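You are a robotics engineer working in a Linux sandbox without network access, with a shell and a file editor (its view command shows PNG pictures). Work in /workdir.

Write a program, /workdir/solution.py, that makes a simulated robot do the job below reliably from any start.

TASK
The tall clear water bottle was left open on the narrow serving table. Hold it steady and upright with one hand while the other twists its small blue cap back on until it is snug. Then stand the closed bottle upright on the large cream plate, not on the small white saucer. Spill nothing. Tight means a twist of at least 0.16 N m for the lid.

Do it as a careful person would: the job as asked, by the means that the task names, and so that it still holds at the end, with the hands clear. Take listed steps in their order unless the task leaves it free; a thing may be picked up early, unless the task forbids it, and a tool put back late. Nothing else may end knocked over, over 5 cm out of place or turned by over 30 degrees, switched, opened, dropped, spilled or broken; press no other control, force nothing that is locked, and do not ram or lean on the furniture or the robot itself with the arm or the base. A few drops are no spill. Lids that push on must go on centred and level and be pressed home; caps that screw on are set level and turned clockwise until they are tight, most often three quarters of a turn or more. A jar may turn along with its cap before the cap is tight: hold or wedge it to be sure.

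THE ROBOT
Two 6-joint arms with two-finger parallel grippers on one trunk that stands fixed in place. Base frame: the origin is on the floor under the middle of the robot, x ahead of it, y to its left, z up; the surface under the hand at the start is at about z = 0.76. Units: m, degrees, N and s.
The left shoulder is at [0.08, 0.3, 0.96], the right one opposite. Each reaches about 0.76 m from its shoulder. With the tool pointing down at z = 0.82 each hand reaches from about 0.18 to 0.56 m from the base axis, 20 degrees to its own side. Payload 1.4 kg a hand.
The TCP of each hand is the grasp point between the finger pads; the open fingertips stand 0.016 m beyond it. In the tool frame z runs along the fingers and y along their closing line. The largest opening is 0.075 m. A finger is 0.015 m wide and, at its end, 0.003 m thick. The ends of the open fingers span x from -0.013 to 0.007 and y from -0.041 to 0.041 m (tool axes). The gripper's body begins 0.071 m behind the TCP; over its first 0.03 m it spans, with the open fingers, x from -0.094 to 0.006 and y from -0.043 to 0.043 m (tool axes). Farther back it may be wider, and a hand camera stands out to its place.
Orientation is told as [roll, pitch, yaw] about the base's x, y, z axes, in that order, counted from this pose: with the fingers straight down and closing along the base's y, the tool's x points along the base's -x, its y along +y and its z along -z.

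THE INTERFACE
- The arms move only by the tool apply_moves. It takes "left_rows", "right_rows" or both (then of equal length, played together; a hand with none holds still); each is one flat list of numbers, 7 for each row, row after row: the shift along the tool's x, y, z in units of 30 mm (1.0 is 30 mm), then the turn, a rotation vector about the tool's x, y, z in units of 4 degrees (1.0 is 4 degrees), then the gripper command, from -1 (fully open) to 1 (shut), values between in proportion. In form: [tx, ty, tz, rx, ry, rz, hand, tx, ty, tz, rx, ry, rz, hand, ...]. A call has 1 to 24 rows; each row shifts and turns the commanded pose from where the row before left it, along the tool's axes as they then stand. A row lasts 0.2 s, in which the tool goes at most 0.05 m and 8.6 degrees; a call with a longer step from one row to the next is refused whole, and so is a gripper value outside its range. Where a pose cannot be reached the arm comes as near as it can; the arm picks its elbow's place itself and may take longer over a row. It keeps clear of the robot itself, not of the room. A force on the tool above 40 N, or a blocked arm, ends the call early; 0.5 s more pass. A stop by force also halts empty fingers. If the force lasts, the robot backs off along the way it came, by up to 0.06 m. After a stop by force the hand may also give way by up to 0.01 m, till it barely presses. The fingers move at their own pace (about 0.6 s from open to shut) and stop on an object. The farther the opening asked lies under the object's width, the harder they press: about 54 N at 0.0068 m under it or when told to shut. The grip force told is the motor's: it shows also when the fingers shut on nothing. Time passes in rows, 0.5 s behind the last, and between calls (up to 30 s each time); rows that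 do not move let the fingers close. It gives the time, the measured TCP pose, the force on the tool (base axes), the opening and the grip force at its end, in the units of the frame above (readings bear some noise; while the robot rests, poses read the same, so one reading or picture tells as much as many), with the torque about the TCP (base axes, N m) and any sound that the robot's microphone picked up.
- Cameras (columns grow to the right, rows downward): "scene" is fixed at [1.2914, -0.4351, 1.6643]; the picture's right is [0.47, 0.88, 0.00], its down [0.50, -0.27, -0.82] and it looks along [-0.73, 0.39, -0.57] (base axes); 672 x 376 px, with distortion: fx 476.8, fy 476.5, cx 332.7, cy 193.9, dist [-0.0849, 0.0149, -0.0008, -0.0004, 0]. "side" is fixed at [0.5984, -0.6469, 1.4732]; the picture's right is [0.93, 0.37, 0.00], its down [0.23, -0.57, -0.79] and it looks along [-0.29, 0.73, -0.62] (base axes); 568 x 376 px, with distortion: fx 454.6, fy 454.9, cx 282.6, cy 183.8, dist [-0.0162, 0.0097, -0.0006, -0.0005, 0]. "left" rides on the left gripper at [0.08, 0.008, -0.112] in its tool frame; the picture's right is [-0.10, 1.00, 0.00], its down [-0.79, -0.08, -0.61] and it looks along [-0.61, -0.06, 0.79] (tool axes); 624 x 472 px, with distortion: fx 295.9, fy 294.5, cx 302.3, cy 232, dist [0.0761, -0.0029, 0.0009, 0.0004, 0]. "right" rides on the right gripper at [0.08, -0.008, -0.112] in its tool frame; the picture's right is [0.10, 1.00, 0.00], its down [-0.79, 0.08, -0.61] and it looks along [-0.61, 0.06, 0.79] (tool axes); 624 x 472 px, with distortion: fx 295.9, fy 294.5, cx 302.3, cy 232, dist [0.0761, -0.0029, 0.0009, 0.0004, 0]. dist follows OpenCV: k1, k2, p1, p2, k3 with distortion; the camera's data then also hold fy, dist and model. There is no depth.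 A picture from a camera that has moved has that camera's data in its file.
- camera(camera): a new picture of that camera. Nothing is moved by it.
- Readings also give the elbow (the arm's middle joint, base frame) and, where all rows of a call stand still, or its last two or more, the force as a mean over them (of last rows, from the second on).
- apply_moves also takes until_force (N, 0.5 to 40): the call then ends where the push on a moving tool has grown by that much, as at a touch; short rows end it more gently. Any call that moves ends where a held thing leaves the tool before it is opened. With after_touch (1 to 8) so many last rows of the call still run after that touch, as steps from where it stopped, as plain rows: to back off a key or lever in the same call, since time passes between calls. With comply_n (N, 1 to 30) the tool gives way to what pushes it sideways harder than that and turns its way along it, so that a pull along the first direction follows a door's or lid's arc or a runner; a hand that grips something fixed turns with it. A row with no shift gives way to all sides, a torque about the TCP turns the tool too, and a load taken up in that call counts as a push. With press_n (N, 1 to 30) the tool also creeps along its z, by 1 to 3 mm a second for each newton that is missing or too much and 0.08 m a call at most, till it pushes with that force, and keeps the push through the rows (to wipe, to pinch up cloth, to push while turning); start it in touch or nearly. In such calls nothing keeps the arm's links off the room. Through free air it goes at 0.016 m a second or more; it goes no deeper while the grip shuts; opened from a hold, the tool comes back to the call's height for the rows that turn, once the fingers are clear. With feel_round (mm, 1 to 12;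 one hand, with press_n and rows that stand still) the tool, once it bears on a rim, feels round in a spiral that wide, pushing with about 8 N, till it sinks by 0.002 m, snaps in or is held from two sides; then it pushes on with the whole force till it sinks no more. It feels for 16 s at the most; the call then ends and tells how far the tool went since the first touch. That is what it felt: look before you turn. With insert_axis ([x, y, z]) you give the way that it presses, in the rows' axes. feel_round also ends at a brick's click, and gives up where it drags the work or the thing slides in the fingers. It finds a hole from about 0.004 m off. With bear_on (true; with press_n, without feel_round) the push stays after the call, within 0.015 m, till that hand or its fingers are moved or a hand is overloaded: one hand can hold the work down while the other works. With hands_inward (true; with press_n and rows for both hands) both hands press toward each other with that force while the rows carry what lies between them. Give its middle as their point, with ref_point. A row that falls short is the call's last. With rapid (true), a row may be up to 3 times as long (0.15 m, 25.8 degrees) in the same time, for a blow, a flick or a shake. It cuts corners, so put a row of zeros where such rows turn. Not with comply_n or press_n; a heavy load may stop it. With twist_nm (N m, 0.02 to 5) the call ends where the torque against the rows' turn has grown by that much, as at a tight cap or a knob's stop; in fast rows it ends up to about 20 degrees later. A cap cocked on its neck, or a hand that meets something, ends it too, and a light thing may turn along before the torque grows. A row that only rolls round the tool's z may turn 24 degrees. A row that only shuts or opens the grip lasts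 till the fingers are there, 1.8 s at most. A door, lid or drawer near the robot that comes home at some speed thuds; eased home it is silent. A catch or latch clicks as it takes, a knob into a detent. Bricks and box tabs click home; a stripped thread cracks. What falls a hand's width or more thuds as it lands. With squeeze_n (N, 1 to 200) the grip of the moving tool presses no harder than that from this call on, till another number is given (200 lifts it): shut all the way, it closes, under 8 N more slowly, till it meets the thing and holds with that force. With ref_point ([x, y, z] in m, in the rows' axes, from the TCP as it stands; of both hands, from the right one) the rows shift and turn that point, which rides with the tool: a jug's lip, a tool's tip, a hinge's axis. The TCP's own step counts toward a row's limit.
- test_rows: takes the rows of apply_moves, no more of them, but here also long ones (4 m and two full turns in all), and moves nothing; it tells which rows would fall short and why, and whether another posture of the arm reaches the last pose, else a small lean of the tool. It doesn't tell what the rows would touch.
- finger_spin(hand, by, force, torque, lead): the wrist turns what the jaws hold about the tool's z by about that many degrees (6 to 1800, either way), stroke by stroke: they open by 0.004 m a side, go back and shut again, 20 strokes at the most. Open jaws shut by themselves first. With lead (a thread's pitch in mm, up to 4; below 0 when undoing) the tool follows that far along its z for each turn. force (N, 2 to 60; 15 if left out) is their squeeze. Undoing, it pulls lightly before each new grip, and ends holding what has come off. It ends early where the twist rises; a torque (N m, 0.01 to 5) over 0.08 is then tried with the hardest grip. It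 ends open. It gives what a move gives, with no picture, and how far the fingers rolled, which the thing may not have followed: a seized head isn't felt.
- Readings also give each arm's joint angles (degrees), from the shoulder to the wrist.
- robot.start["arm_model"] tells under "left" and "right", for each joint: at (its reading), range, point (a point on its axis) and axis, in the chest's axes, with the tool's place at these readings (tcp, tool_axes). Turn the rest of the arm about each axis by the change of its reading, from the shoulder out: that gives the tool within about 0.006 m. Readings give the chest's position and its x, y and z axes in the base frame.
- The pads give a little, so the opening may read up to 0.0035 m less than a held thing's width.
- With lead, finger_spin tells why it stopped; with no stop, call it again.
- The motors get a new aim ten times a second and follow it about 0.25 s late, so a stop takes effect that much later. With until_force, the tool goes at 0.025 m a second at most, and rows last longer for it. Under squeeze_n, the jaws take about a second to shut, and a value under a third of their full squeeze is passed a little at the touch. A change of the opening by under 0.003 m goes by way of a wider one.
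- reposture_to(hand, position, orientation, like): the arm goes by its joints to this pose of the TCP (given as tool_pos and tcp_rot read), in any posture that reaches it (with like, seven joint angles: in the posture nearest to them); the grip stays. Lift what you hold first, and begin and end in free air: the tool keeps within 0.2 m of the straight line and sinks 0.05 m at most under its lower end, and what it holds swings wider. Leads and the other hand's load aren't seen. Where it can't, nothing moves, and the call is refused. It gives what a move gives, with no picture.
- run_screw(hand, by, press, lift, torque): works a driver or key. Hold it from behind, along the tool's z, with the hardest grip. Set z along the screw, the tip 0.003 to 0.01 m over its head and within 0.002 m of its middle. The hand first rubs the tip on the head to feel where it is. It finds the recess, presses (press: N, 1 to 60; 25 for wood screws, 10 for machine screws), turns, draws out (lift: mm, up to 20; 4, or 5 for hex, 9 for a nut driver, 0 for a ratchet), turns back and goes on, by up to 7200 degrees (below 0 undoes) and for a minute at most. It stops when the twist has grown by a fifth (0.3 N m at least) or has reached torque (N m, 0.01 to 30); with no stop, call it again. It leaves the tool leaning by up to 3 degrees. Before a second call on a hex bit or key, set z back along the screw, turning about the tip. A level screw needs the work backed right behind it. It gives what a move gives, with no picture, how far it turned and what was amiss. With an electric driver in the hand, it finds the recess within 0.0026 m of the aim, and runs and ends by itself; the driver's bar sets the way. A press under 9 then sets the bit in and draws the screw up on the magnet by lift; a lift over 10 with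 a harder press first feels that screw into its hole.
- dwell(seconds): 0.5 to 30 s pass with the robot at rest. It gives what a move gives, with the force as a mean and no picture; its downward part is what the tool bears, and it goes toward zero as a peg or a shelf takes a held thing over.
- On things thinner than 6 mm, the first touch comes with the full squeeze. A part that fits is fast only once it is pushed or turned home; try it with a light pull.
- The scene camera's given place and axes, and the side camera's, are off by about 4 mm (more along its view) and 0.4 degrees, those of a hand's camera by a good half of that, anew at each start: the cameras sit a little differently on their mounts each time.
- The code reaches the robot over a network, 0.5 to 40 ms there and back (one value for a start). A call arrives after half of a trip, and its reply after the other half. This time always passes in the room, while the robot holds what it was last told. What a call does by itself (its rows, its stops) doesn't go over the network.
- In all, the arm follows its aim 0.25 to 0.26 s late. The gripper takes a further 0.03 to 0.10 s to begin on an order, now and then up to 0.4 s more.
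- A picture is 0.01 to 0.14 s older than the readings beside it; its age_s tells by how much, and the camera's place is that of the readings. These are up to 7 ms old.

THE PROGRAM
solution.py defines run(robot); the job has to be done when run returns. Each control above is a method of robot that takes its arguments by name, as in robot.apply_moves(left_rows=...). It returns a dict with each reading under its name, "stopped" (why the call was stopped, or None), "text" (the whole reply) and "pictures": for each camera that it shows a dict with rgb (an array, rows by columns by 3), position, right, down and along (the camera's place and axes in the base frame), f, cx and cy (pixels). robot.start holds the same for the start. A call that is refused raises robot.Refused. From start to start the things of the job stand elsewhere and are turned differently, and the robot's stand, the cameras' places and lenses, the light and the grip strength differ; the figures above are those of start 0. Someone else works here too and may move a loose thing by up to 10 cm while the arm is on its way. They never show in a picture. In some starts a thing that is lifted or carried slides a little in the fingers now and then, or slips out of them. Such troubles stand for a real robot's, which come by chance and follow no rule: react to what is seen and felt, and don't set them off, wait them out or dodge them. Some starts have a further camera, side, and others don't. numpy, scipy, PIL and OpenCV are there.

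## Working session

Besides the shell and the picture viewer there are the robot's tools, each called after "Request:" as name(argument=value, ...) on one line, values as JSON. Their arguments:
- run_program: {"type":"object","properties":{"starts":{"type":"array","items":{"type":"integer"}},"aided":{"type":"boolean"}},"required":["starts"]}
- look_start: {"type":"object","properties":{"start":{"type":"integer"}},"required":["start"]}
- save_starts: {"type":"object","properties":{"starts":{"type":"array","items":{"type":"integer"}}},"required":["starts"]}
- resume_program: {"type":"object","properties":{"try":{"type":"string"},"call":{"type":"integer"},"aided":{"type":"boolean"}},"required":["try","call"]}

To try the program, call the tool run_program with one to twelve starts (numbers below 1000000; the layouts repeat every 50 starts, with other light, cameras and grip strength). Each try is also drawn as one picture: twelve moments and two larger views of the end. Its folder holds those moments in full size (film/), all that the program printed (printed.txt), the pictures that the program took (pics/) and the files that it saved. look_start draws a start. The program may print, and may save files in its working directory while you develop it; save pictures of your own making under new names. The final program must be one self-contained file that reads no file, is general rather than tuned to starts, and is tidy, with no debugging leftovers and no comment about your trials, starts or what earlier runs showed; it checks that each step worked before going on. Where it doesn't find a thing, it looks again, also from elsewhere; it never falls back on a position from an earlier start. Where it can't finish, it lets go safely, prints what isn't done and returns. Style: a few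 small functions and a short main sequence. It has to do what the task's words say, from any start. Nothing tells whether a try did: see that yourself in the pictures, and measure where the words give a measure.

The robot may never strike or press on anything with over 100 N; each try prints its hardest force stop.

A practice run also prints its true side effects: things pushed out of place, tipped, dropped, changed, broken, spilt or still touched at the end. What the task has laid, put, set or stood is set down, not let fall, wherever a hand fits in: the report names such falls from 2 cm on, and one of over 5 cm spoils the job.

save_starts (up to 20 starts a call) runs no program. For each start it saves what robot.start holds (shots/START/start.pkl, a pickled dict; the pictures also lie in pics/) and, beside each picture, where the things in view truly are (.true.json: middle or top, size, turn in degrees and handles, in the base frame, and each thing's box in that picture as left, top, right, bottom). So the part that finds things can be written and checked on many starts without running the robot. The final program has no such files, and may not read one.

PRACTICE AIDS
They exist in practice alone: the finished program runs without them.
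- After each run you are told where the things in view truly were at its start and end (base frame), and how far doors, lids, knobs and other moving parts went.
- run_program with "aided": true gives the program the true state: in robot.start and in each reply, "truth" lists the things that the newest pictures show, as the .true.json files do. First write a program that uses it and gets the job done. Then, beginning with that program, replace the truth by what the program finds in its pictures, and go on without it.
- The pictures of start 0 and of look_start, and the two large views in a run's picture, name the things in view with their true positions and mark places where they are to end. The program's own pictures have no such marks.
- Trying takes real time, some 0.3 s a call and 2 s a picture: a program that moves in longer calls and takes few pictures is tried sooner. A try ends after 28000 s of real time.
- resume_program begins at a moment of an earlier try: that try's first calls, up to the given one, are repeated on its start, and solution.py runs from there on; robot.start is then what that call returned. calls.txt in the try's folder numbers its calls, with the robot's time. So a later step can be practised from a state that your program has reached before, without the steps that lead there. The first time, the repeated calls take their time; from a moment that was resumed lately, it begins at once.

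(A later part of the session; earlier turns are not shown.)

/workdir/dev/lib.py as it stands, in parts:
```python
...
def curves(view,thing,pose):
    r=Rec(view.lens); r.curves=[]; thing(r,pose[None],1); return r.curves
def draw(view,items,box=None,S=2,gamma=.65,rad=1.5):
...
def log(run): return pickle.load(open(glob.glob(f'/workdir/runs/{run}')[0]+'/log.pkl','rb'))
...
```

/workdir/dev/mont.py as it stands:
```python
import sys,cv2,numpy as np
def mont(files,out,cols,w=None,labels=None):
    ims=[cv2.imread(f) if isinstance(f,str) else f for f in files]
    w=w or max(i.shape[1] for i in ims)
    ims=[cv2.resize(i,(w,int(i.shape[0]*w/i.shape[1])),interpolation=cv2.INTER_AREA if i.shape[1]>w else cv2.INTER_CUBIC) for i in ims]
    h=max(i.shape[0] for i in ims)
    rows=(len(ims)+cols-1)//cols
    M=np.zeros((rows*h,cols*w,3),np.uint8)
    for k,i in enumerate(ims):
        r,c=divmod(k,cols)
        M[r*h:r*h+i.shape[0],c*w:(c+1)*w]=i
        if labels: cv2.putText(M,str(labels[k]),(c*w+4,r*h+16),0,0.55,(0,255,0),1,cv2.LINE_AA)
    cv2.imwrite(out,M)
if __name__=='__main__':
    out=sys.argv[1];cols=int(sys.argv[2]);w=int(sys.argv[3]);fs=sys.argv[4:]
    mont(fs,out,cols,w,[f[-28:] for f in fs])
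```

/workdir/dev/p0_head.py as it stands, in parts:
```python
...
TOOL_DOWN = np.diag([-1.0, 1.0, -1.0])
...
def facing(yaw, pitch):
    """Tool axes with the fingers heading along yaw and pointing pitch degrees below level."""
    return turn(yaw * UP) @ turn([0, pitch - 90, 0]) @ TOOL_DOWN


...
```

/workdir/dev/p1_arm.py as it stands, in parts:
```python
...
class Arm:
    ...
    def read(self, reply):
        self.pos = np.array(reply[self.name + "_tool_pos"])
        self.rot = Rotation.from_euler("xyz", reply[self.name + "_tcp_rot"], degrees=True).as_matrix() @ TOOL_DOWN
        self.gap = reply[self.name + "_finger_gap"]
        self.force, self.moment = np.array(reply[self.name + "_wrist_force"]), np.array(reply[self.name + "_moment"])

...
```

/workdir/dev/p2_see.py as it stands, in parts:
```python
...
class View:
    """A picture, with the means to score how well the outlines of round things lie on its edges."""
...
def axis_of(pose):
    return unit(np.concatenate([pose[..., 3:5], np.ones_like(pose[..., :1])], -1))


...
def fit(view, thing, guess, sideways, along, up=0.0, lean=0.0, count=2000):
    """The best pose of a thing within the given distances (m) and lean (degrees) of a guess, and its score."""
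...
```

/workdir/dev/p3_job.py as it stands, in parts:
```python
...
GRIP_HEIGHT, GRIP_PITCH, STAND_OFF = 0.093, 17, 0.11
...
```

```bash
cd /workdir/dev; cat > t38.py <<'E'
from lib import *
exec(open('p3_job.py').read())
ims=[];lab=[]
for run,ids in (('041_start196',[14]),('041_start176',[13,15,18,51,55]),('041_start153',[14,44,65]),('041_start152',[13,50]),('041_start194',[13]),('041_start163',[13,50,60])):
  L=log(run)
  for i in ids:
    who,cam,r=L[i]
    if who!='watch_grip': print(run,i,who); continue
    v=View(r['pictures'][cam]); rep=r['reply']
    pos=np.array(rep[cam+'_tool_pos']);rot=Rotation.from_euler('xyz',rep[cam+'_tcp_rot'],degrees=True).as_matrix()@TOOL_DOWN
    axis=rot@facing(0,GRIP_PITCH)[2]
    guess=np.r_[pos-(GRIP_HEIGHT+.017)*axis,axis[:2]/axis[2]]
    pose,sc=fit(v,bottle_close,guess,.006,.009,.021,4,count=800)
    ims.append(draw(v,[(curves(v,bottle_close,pose),(0,255,0))],(140,0,480,400),S=2,rad=3)); lab.append(f"{run[-3:]} {i} {sc:.2f} {((pos-pose[:3])@axis_of(pose)-GRIP_HEIGHT)*1e3:.0f}")
mont(ims,'o.png',5,320,lab)
E
timeout 250 python t38.py
```

```text
041_start153 44 stand_on_plate
```

View /workdir/dev/o.png

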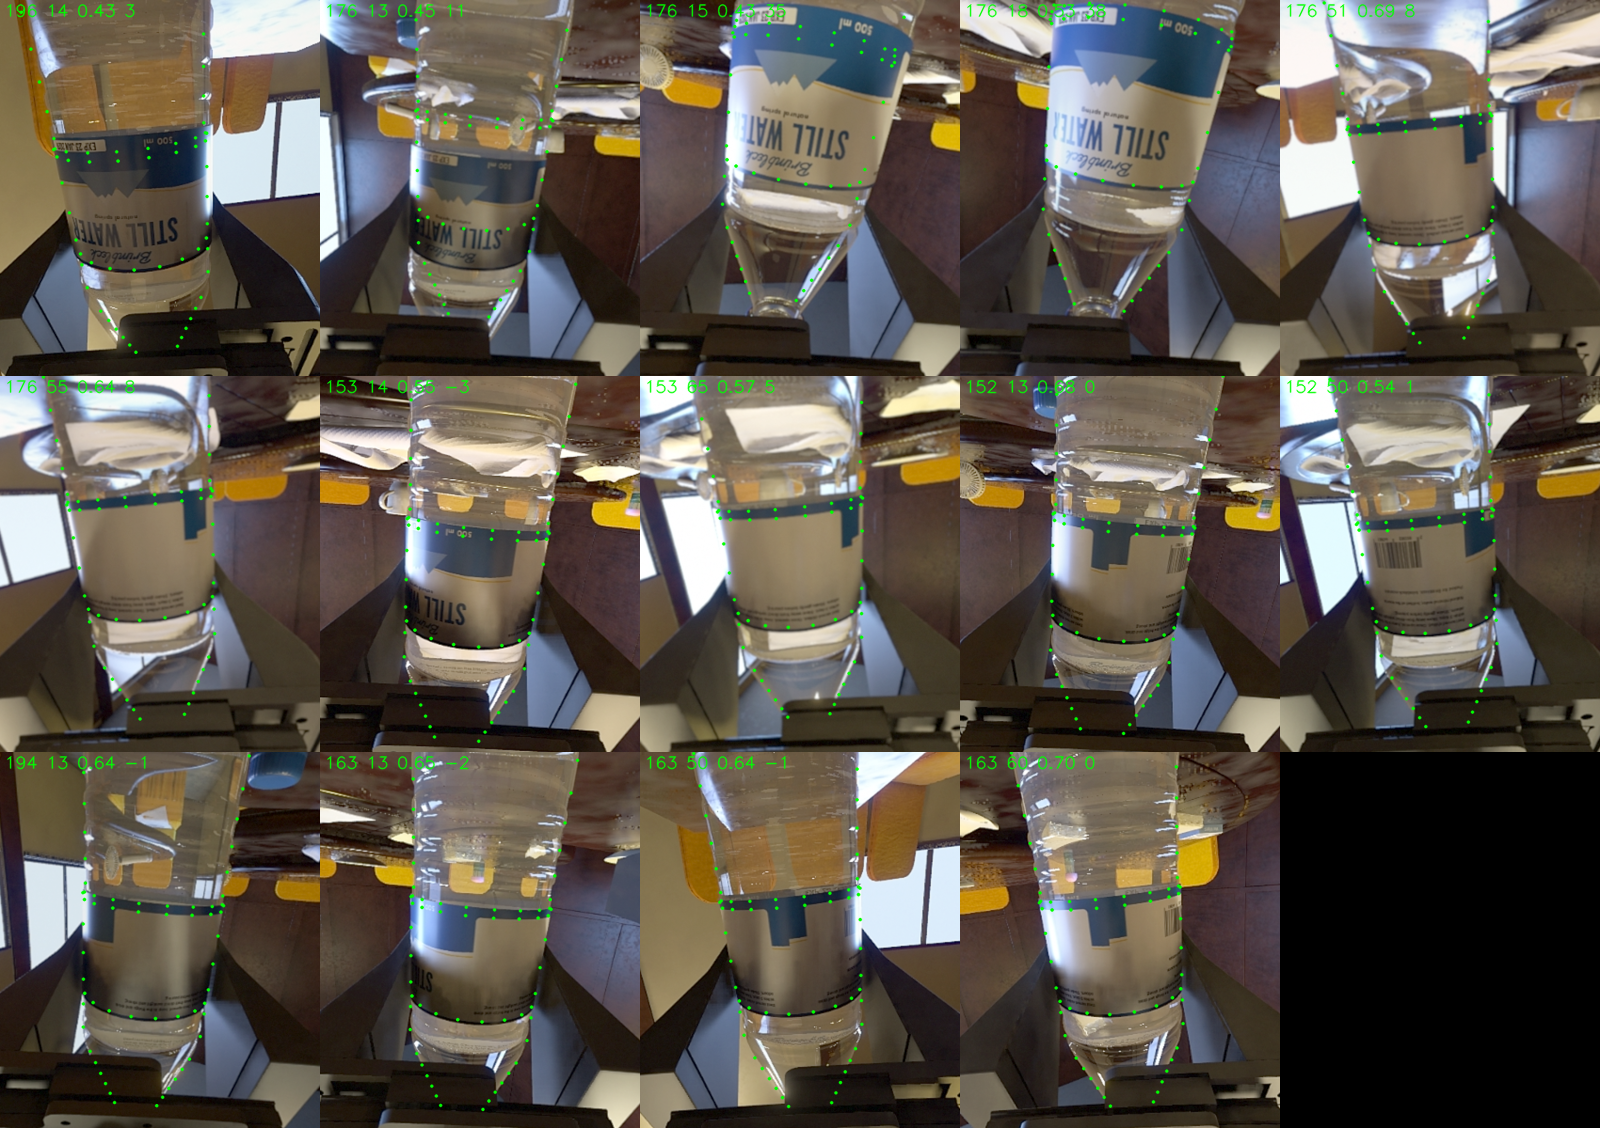

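```bash
cd /workdir/dev; wc -l p*.py dbg.py; cat p0_head.py p1_arm.py
```

```text
   56 p0_head.py
  127 p1_arm.py
  193 p2_see.py
  533 p3_job.py
  365 p3_old.py
   48 dbg.py
 1322 total
"""Screw the cap onto the open water bottle, then stand the bottle on the large plate."""
from functools import lru_cache

import cv2
import numpy as np
from scipy.optimize import least_squares
from scipy.spatial.transform import Rotation

UP = np.array([0.0, 0.0, 1.0])
TOOL_DOWN = np.diag([-1.0, 1.0, -1.0])
TABLE = 0.76
JOINT_STIFFNESS = np.array([80, 80, 80, 10, 10, 10])


class Trouble(Exception):
    """A step that did not work."""


# ---------------------------------------------------------------- geometry

def unit(v):
    return v / (np.linalg.norm(v, axis=-1, keepdims=True) + 1e-12)


def turn(degrees):
    return Rotation.from_rotvec(np.radians(degrees)).as_matrix()


def angles(matrix):
    return np.degrees(Rotation.from_matrix(matrix).as_rotvec())


def facing(yaw, pitch):
    """Tool axes with the fingers heading along yaw and pointing pitch degrees below level."""
    return turn(yaw * UP) @ turn([0, pitch - 90, 0]) @ TOOL_DOWN


def yaw_of(rot):
    return float(np.degrees(np.arctan2(-rot[0, 1], rot[1, 1])))


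def pitch_of(rot):
    return float(np.degrees(np.arctan2(-rot[2, 2], -rot[2, 0])))


def heading(yaw):
    return turn(yaw * UP)[:, 0]


def at_height(p, z):
    return np.array([p[0], p[1], z])


def apart(a, b):
    return float(np.hypot(a[0] - b[0], a[1] - b[1]))


# ---------------------------------------------------------------- moving

class Arm:
    """One arm: keeps track of its commanded pose and commands only what its joints can reach."""

    def __init__(self, robot, name):
        self.robot, self.name, self.grip, self.load = robot, name, -1.0, 0.0
        self.pitch = self.first_height = self.grip_height = 0.0
        model, chest = robot.start["arm_model"][name], np.array(robot.start["chest position"])
        joints = [i for i, axis in enumerate(model["axis"]) if any(axis)]
        self.zero, limits, points, axes = (np.array(model[key], float)[joints] for key in ("at", "range", "point", "axis"))
        self.limits = np.array([limits[:, 0] + [3, 3, 20, 3, 3, 3], limits[:, 1] - 3])
        self.points, self.axes = points + chest, unit(axes)
        self.tcp_zero = model["tcp"] + chest
        self.rot_zero = Rotation.from_matrix(np.transpose(model["tool_axes"])).as_matrix()
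        self.base = at_height(self.points[0], 0)
        self.read(robot.start)
        self.aim, self.aim_rot = self.goal, self.goal_rot = self.pos, self.rot

    def read(self, reply):
        self.pos = np.array(reply[self.name + "_tool_pos"])
        self.rot = Rotation.from_euler("xyz", reply[self.name + "_tcp_rot"], degrees=True).as_matrix() @ TOOL_DOWN
        self.gap = reply[self.name + "_finger_gap"]
        self.force, self.moment = np.array(reply[self.name + "_wrist_force"]), np.array(reply[self.name + "_moment"])

    def bearing(self, p):
        return float(np.degrees(np.arctan2(p[1] - self.base[1], p[0] - self.base[0])))

    def polar(self, radius, yaw, z):
        return self.base + radius * heading(yaw) + z * UP

    def chain(self, joints):
        """Tool position, tool axes and Jacobian at these joint angles."""
        rot, shift, points, axes = np.eye(3), np.zeros(3), [], []
        for point, axis, step in zip(self.points, self.axes, turn(self.axes * (joints - self.zero)[:, None])):
            points.append(rot @ point + shift)
            axes.append(rot @ axis)
            rot, shift = rot @ step, shift + rot @ (point - step @ point)
        tcp = rot @ self.tcp_zero + shift
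        return tcp, rot @ self.rot_zero, np.c_[np.cross(axes, tcp - np.array(points)), axes].T

    def posture(self, pos, rot):
        """The joint angles that come nearest to a pose, and by how much (m) they miss it."""
        weights = np.array([1, 1, 1, 0.3, 0.3, 0.3])

        def miss(joints):
            reached, reached_rot, _ = self.chain(joints)
            return weights * np.r_[reached - pos, np.radians(angles(reached_rot @ rot.T))]

        swing = self.zero[0] + self.axes[0, 2] * (self.bearing(pos) - self.bearing(self.tcp_zero))
        fit = least_squares(miss, np.clip([swing, 35, 105, 0, 90, 0], *self.limits), bounds=self.limits, max_nfev=30,
                            jac=lambda joints: np.radians(weights[:, None] * self.chain(joints)[2]), gtol=1e-10)
        return fit.x, np.linalg.norm(fit.fun)

    def reaches(self, pos, rot, spare=4):
        joints, miss = self.posture(pos, rot)
        return miss < 0.001 and np.abs(self.limits - joints).min() > spare

    def play(self, poses, **options):
        """Command a list of poses, one a row. Returns why the robot stopped early, or None."""
        for first in range(0, len(poses), 24):
            rows, aim, aim_rot = [], self.aim, self.aim_rot
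            for pos, rot in poses[first:first + 24]:
                pos, rot, _ = self.chain(self.posture(pos, rot)[0])
                rows += [*(aim_rot.T @ (pos - aim) / 0.03), *(angles(aim_rot.T @ rot) / 4), self.grip]
                aim, aim_rot = pos, rot
            reply = self.robot.apply_moves(**{self.name + "_rows": [float(v) for v in rows]}, **options)
            self.read(reply)
            if reply["stopped"] or "out of reach" in reply["text"]:
                self.aim, self.aim_rot = self.pos, self.rot
                return reply["stopped"]
            self.aim, self.aim_rot = aim, aim_rot
        return None

    def arc(self, pos, rot, to_pos, to_rot):
        """The way between two poses round the arm's base: its length, its turn and the pose at a share of it."""
        begin, end = (np.array([apart(p, self.base), self.bearing(p), p[2]]) for p in (pos, to_pos))
        swing = end[1] - begin[1]
        twist = angles(rot.T @ turn(-swing * UP) @ to_rot)
        return (np.linalg.norm((end - begin) * [1, np.radians(max(begin[0], end[0])), 1]),
                np.linalg.norm(rot @ twist + swing * UP),
                lambda share: (self.polar(*(begin + share * (end - begin))), turn(share * swing * UP) @ rot @ turn(share * twist)))

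    def glide(self, pos, rot, speed=0.15, **options):
        """Ease the commanded pose to a new one."""
        length, degrees, along = self.arc(self.aim, self.aim_rot, pos, rot)
        count = int(1 + 1.5 * max(length / speed / 0.2, degrees / 7))
        t = np.arange(1, count + 1) / count
        return self.play([along(share) for share in t * t * (3 - 2 * t)], **options)

    def braced(self, pos, rot, load):
        """What to command so that the soft joints, giving way under a load (N), bring the tool to a pose."""
        jacobian = self.chain(self.posture(pos, rot)[0])[2]
        sag = jacobian @ (jacobian[2] * load / JOINT_STIFFNESS)
        return pos + sag[:3], turn(np.degrees(sag[3:])) @ rot

    def bear(self, pos, rot, load, rows):
        """Go to a pose with a load in the hand: pull a little harder than it needs, then leave a part of it to friction."""
        taut, eased = (self.braced(pos, rot, share * load) for share in (1.25, 0.75))
        along = self.arc(self.aim, self.aim_rot, *taut)[2]
        self.goal, self.goal_rot, self.load = pos, rot, load
        return self.play([along(share) for share in np.arange(1, rows + 1) / rows] + [taut, eased])

    def move(self, pos, rot=None, **options):
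        self.goal, self.goal_rot = pos, self.goal_rot if rot is None else rot
        if stop := self.glide(self.goal, self.goal_rot, **options):
            raise Trouble(stop)

    def reach(self, pos, rot=None, **options):
        """Go to a pose in free air and work off what friction has left of the way."""
        self.move(pos, rot, **options)
        for _ in range(3):
            shift, twist = pos - self.pos, angles(self.goal_rot @ self.rot.T)
            if np.linalg.norm(shift) < 0.0012 and np.linalg.norm(twist) < 0.7:
                break
            self.glide(self.aim + 0.8 * shift, turn(0.7 * twist) @ self.aim_rot)
        if np.linalg.norm(pos - self.pos) > 0.012:
            raise Trouble(f"the {self.name} hand did not get to its place")

    def fingers(self, grip, **options):
        self.grip = grip
        self.play([(self.aim, self.aim_rot)], **options)

    def look(self):
        return View(self.robot.camera(camera=self.name)["pictures"][self.name])
```

```bash
cd /workdir/dev; cat p2_see.py
```

```text
# ---------------------------------------------------------------- seeing
# A pose is (x, y, z, lean_x, lean_y): the foot of a round thing and the slant of its axis.
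# Pixels and picture directions are complex numbers, column + 1j * row.

class View:
    """A picture, with the means to score how well the outlines of round things lie on its edges."""

    def __init__(self, picture, doubt=0.025):
        self.lens, self.doubt = picture, doubt
        self.origin = np.array(picture["position"], float)
        self.axes = np.array([picture[key] for key in ("right", "down", "along")], float)
        rgb = picture["rgb"].astype(np.float32)
        colour = np.log(rgb + 15)
        self.layers = {"light": colour.mean(2), "blue": colour[..., 2] - colour[..., 0], "tint": (rgb[..., 2] - rgb[..., 0]) / 100}

    def table_poses(self):
        """Upright poses on the table within the arms' range, about three pixels apart."""
        lens = self.lens
        rows, columns = np.mgrid[0:lens["rgb"].shape[0]:3, 0:lens["rgb"].shape[1]:3].reshape(2, -1)
        rays = np.c_[(columns - lens["cx"]) / lens["f"], (rows - lens["cy"]) / lens["fy"], np.ones(len(rows))] @ self.axes
        rays = rays[rays[:, 2] < -0.1]
        feet = self.origin + rays * (TABLE - self.origin[2]) / rays[:, 2:]
        feet = feet[(feet[:, 0] > -0.1) & (np.hypot(feet[:, 0], abs(feet[:, 1]) - 0.3) < 0.85)][:30000]
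        return np.c_[feet, np.zeros((len(feet), 2))]

    def lathe(self, poses, radius, height, angle):
        """Pixels of points on round things; angle 0 faces the camera and rising angles run anticlockwise."""
        foot, axis = poses[:, :3] - self.origin, axis_of(poses)
        side = unit(np.cross(foot, axis))
        frame = np.float32(np.stack([foot, axis, np.cross(side, axis), side]) @ self.axes.T).transpose(0, 2, 1)[..., None]
        radius, height, angle = np.float32(radius), np.float32(height), np.float32(np.radians(angle))
        x, y, depth = frame[0] + height * frame[1] + radius * np.cos(angle) * frame[2] + radius * np.sin(angle) * frame[3]
        x, y, lens = x / np.maximum(depth, 1e-3), y / np.maximum(depth, 1e-3), self.lens
        square = np.minimum(x * x + y * y, 2)
        bend = 1 + square * (float(lens["dist"][0]) + square * float(lens["dist"][1]))
        return x * bend * float(lens["f"]) + float(lens["cx"]) + 1j * (y * bend * float(lens["fy"]) + float(lens["cy"]))

    def flanks(self, poses, low, high, count=6):
        """Pixels of the two silhouette lines of a cone, given by (radius, height) at its ends."""
        radius, height = np.linspace(low, high, count).T
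        away = self.origin - poses[:, None, :3]
        taper = (high[0] - low[0]) / (high[1] - low[1])
        cosine = (radius + taper * (away[..., 2] - height)) / np.hypot(away[..., 0], away[..., 1])
        angle = np.degrees(np.arccos(np.clip(cosine, -0.9, 0.9)))
        return self.lathe(poses, radius, height, angle), self.lathe(poses, radius, height, -angle)[:, ::-1]

    def mean(self, pixels, layer):
        return sample(self.layers[layer], pixels).mean(1)

    @lru_cache(16)
    def edges(self, layer, blur, power, faint):
        image = cv2.GaussianBlur(self.layers[layer], (0, 0), 0.8)
        slope = (cv2.Sobel(image, -1, 1, 0) + 1j * cv2.Sobel(image, -1, 0, 1)) / 8
        field = (slope / np.hypot(abs(slope), faint)) ** power
        return cv2.GaussianBlur(np.dstack([field.real, field.imag]), (0, 0), blur)

    def match(self, curves, layer, blur, signed=True, faint=0.04):
        """-1..1 for each curve: how far the layer has an edge along it (if signed: rising to its left)."""
        power, step = 1 if signed else 2, np.diff(curves)
        field = sample(self.edges(layer, blur, power, faint), curves[:, 1:] - step / 2)
        normal = (-1j * step / (abs(step) + 1e-9)) ** power
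        return (field[..., 0] * normal.real + field[..., 1] * normal.imag).mean(1)


def sample(image, pixels):
    return cv2.remap(image, np.float32(pixels.real), np.float32(pixels.imag), cv2.INTER_LINEAR)


def axis_of(pose):
    return unit(np.concatenate([pose[..., 3:5], np.ones_like(pose[..., :1])], -1))


NEAR_ARC = np.linspace(-65, 65, 8)
BODY = [((0.0304, 0.01), (0.0304, 0.058)), ((0.0315, 0.062), (0.0315, 0.13)), ((0.029, 0.14), (0.014, 0.18))]


def bottle_outline(view, poses, blur):
    return np.mean([view.match(line, "light", blur, signed=False) for cone in BODY for line in view.flanks(poses, *cone)], 0)


def bottle_from_afar(view, poses, blur):
    """The bottle's outline, with a pale label that has a blue lower border."""
    low, high = (view.lathe(poses, 0.0315, height, NEAR_ARC) for height in (0.0625, 0.1085))
    sides = sum(view.match(line, "light", blur) for line in view.flanks(poses, (0.0315, 0.07), (0.0315, 0.108), 4))
    label = sides - view.match(high, "light", blur) + view.match(view.lathe(poses, 0.0315, 0.059, NEAR_ARC), "blue", blur)
    below, pale, above = (view.mean(view.lathe(poses, radius, height, NEAR_ARC[2:6]), "light")
                          for radius, height in ((0.03, 0.035), (0.0315, 0.092), (0.022, 0.16)))
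    return (0.6 * bottle_outline(view, poses, blur) + 0.1 * label) * np.clip(0.7 + 2 * (pale - np.minimum(below, above)), 0.7, 1)


def bottle_close(view, poses, blur):
    """The bottle's outline, with both edges of the blue borders of its label."""
    foot, band, line = (view.lathe(poses, 0.0315, height, NEAR_ARC) for height in (0.061, 0.064, 0.1075))
    label = view.match(foot, "blue", blur) + sum(
        sign * (view.match(arc, "light", blur) - view.match(arc, "blue", blur)) for sign, arc in ((1, band), (-1, line)))
    return 0.55 * bottle_outline(view, poses, blur) + 0.09 * label


def cap_lying(view, poses, blur):
    """A blue disc: the near half of its lower rim and the far half of its upper one."""
    angle = np.r_[np.linspace(-90, 90, 9), np.linspace(90, 270, 9), -90]
    outline = view.lathe(poses, 0.0155, np.r_[[0] * 9, [0.013] * 9, 0], angle)
    inside = view.mean(view.lathe(poses, 0.008, 0.008, np.arange(0, 360, 60)), "blue")
    return view.match(outline, "blue", blur, faint=0.08) * np.clip(0.7 + inside, 0, 1)


def drum(view, poses, blur, radius, low, high):
    """The near lower rim and the sides of a blue cylinder."""
    angle = np.r_[[-85] * 4, np.linspace(-75, 75, 13), [85] * 4]
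    height = np.interp(range(len(angle)), [0, 3, 17, 20], [high, low, low, high])
    return view.match(view.lathe(poses, radius, height, angle), "tint", blur, faint=0.15)


def cap_held(view, poses, blur):
    return drum(view, poses, blur, 0.0155, 0, 0.009)


def neck_open(view, poses, blur):
    """The blue ring round the bottle's neck; the pose is that of the mouth above it."""
    inner = view.lathe(poses, 0.0144, -0.0123, np.linspace(-100, 100, 17))
    return (drum(view, poses, blur, 0.0157, -0.0159, -0.0123) - view.match(inner, "tint", blur, faint=0.15)) / 2


def neck_capped(view, poses, blur):
    """The ring and the cap above it; the pose is that of the mouth."""
    return drum(view, poses, blur, 0.0157, -0.0159, 0.003)


def cap_on_rim(view, poses, blur):
    """The cap level with the mouth. In place of a slant the pose holds the cap's offset from the mouth, 1 mm a degree."""
    cap, offset = poses * [1, 1, 1, 0, 0], np.degrees(poses[:, 3:]) / 1000 @ np.eye(2, 5)
    return 0.4 * cap_held(view, cap, blur) + 0.6 * neck_open(view, cap - offset, blur)


def plate_lying(view, poses, blur):
    """A pale disc of the large plate's size."""
    return view.match(view.lathe(poses, 0.099, 0.02, np.linspace(0, 360, 33)), "light", blur, faint=0.08)


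CLUTTER = {bottle_from_afar: 0.48, cap_lying: 0.66, plate_lying: 0.6}


def fit(view, thing, guess, sideways, along, up=0.0, lean=0.0, count=2000):
    """The best pose of a thing within the given distances (m) and lean (degrees) of a guess, and its score."""
    ahead = unit((guess[:3] - view.origin) * [1, 1, 0])
    across, lean = np.cross(UP, ahead), np.radians(lean)
    spread = np.zeros((5, 5))
    spread[:3, :3], spread[3:, 3:] = [sideways * across, along * ahead, up * UP], lean * np.eye(2)
    random = np.random.default_rng(0)
    steps = random.uniform(-1, 1, (4 * count, 5))
    for stage, blur in enumerate((3, 2, 2, 1, 1, 1, 0.5, 0.5, 0.5)):
        scores = thing(view, guess + steps @ spread, blur)
        best = steps[np.argsort(-scores)[:max(count // 40 >> stage, 4)]]
        shape = np.r_[0.12 * 0.6 ** stage * np.eye(5), (best - best.mean(0)) / np.sqrt(4 * len(best))]
        steps = random.permutation(np.resize(best, (count, 5))) + random.normal(size=(count, len(shape))) @ shape
        steps = np.r_[best, steps.clip(-1.3, 1.3)]
    return guess + best[0] @ spread, float(scores.max())


@lru_cache(48)
def sightings(view, thing, most=3):
    """The likeliest places of a thing on the table in one view, as (foot, score)."""
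    poses, found = view.table_poses(), []
    scores = thing(view, poses, 2) if len(poses) else []
    while len(poses) and len(found) < most:
        peak = poses[np.argmax(scores)]
        size = np.linalg.norm(peak[:3] - view.origin)
        pose, score = fit(view, thing, peak, 0.01 * size, 0.03 * size, 0.4 * view.doubt, 100 * view.doubt, count=200)
        found.append((pose[:3], score))
        others = np.linalg.norm(poses - peak, axis=1) > 0.05
        poses, scores = poses[others], scores[others]
    return found


def locate(views, thing, near=None):
    """The place on the table that the views agree on best for a thing, or None."""
    floor = CLUTTER[thing]
    seen = [(foot, (score - floor) ** 2, view) for view in views for foot, score in sightings(view, thing)
            if score > floor and (near is None or apart(foot, near) < 0.17)]
    groups = [[max(close, key=lambda sight: sight[1]) for view in views
               if (close := [sight for sight in seen if sight[2] is view and apart(sight[0], foot) < 0.06])]
              for foot, _, _ in seen]
    best = max(groups, key=lambda group: sum(vote for _, vote, _ in group), default=[])
    if sum(vote for _, vote, _ in best) < 0.03:
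        return None
    weights = [vote / view.doubt ** 2 for _, vote, view in best]
    return at_height(np.average([foot for foot, _, _ in best], 0, weights), TABLE)


def fixed_views(robot):
    return [View(robot.camera(camera=name)["pictures"][name], doubt=0.012)
            for name in ("scene", "side") if name in robot.start["pictures"]]
```

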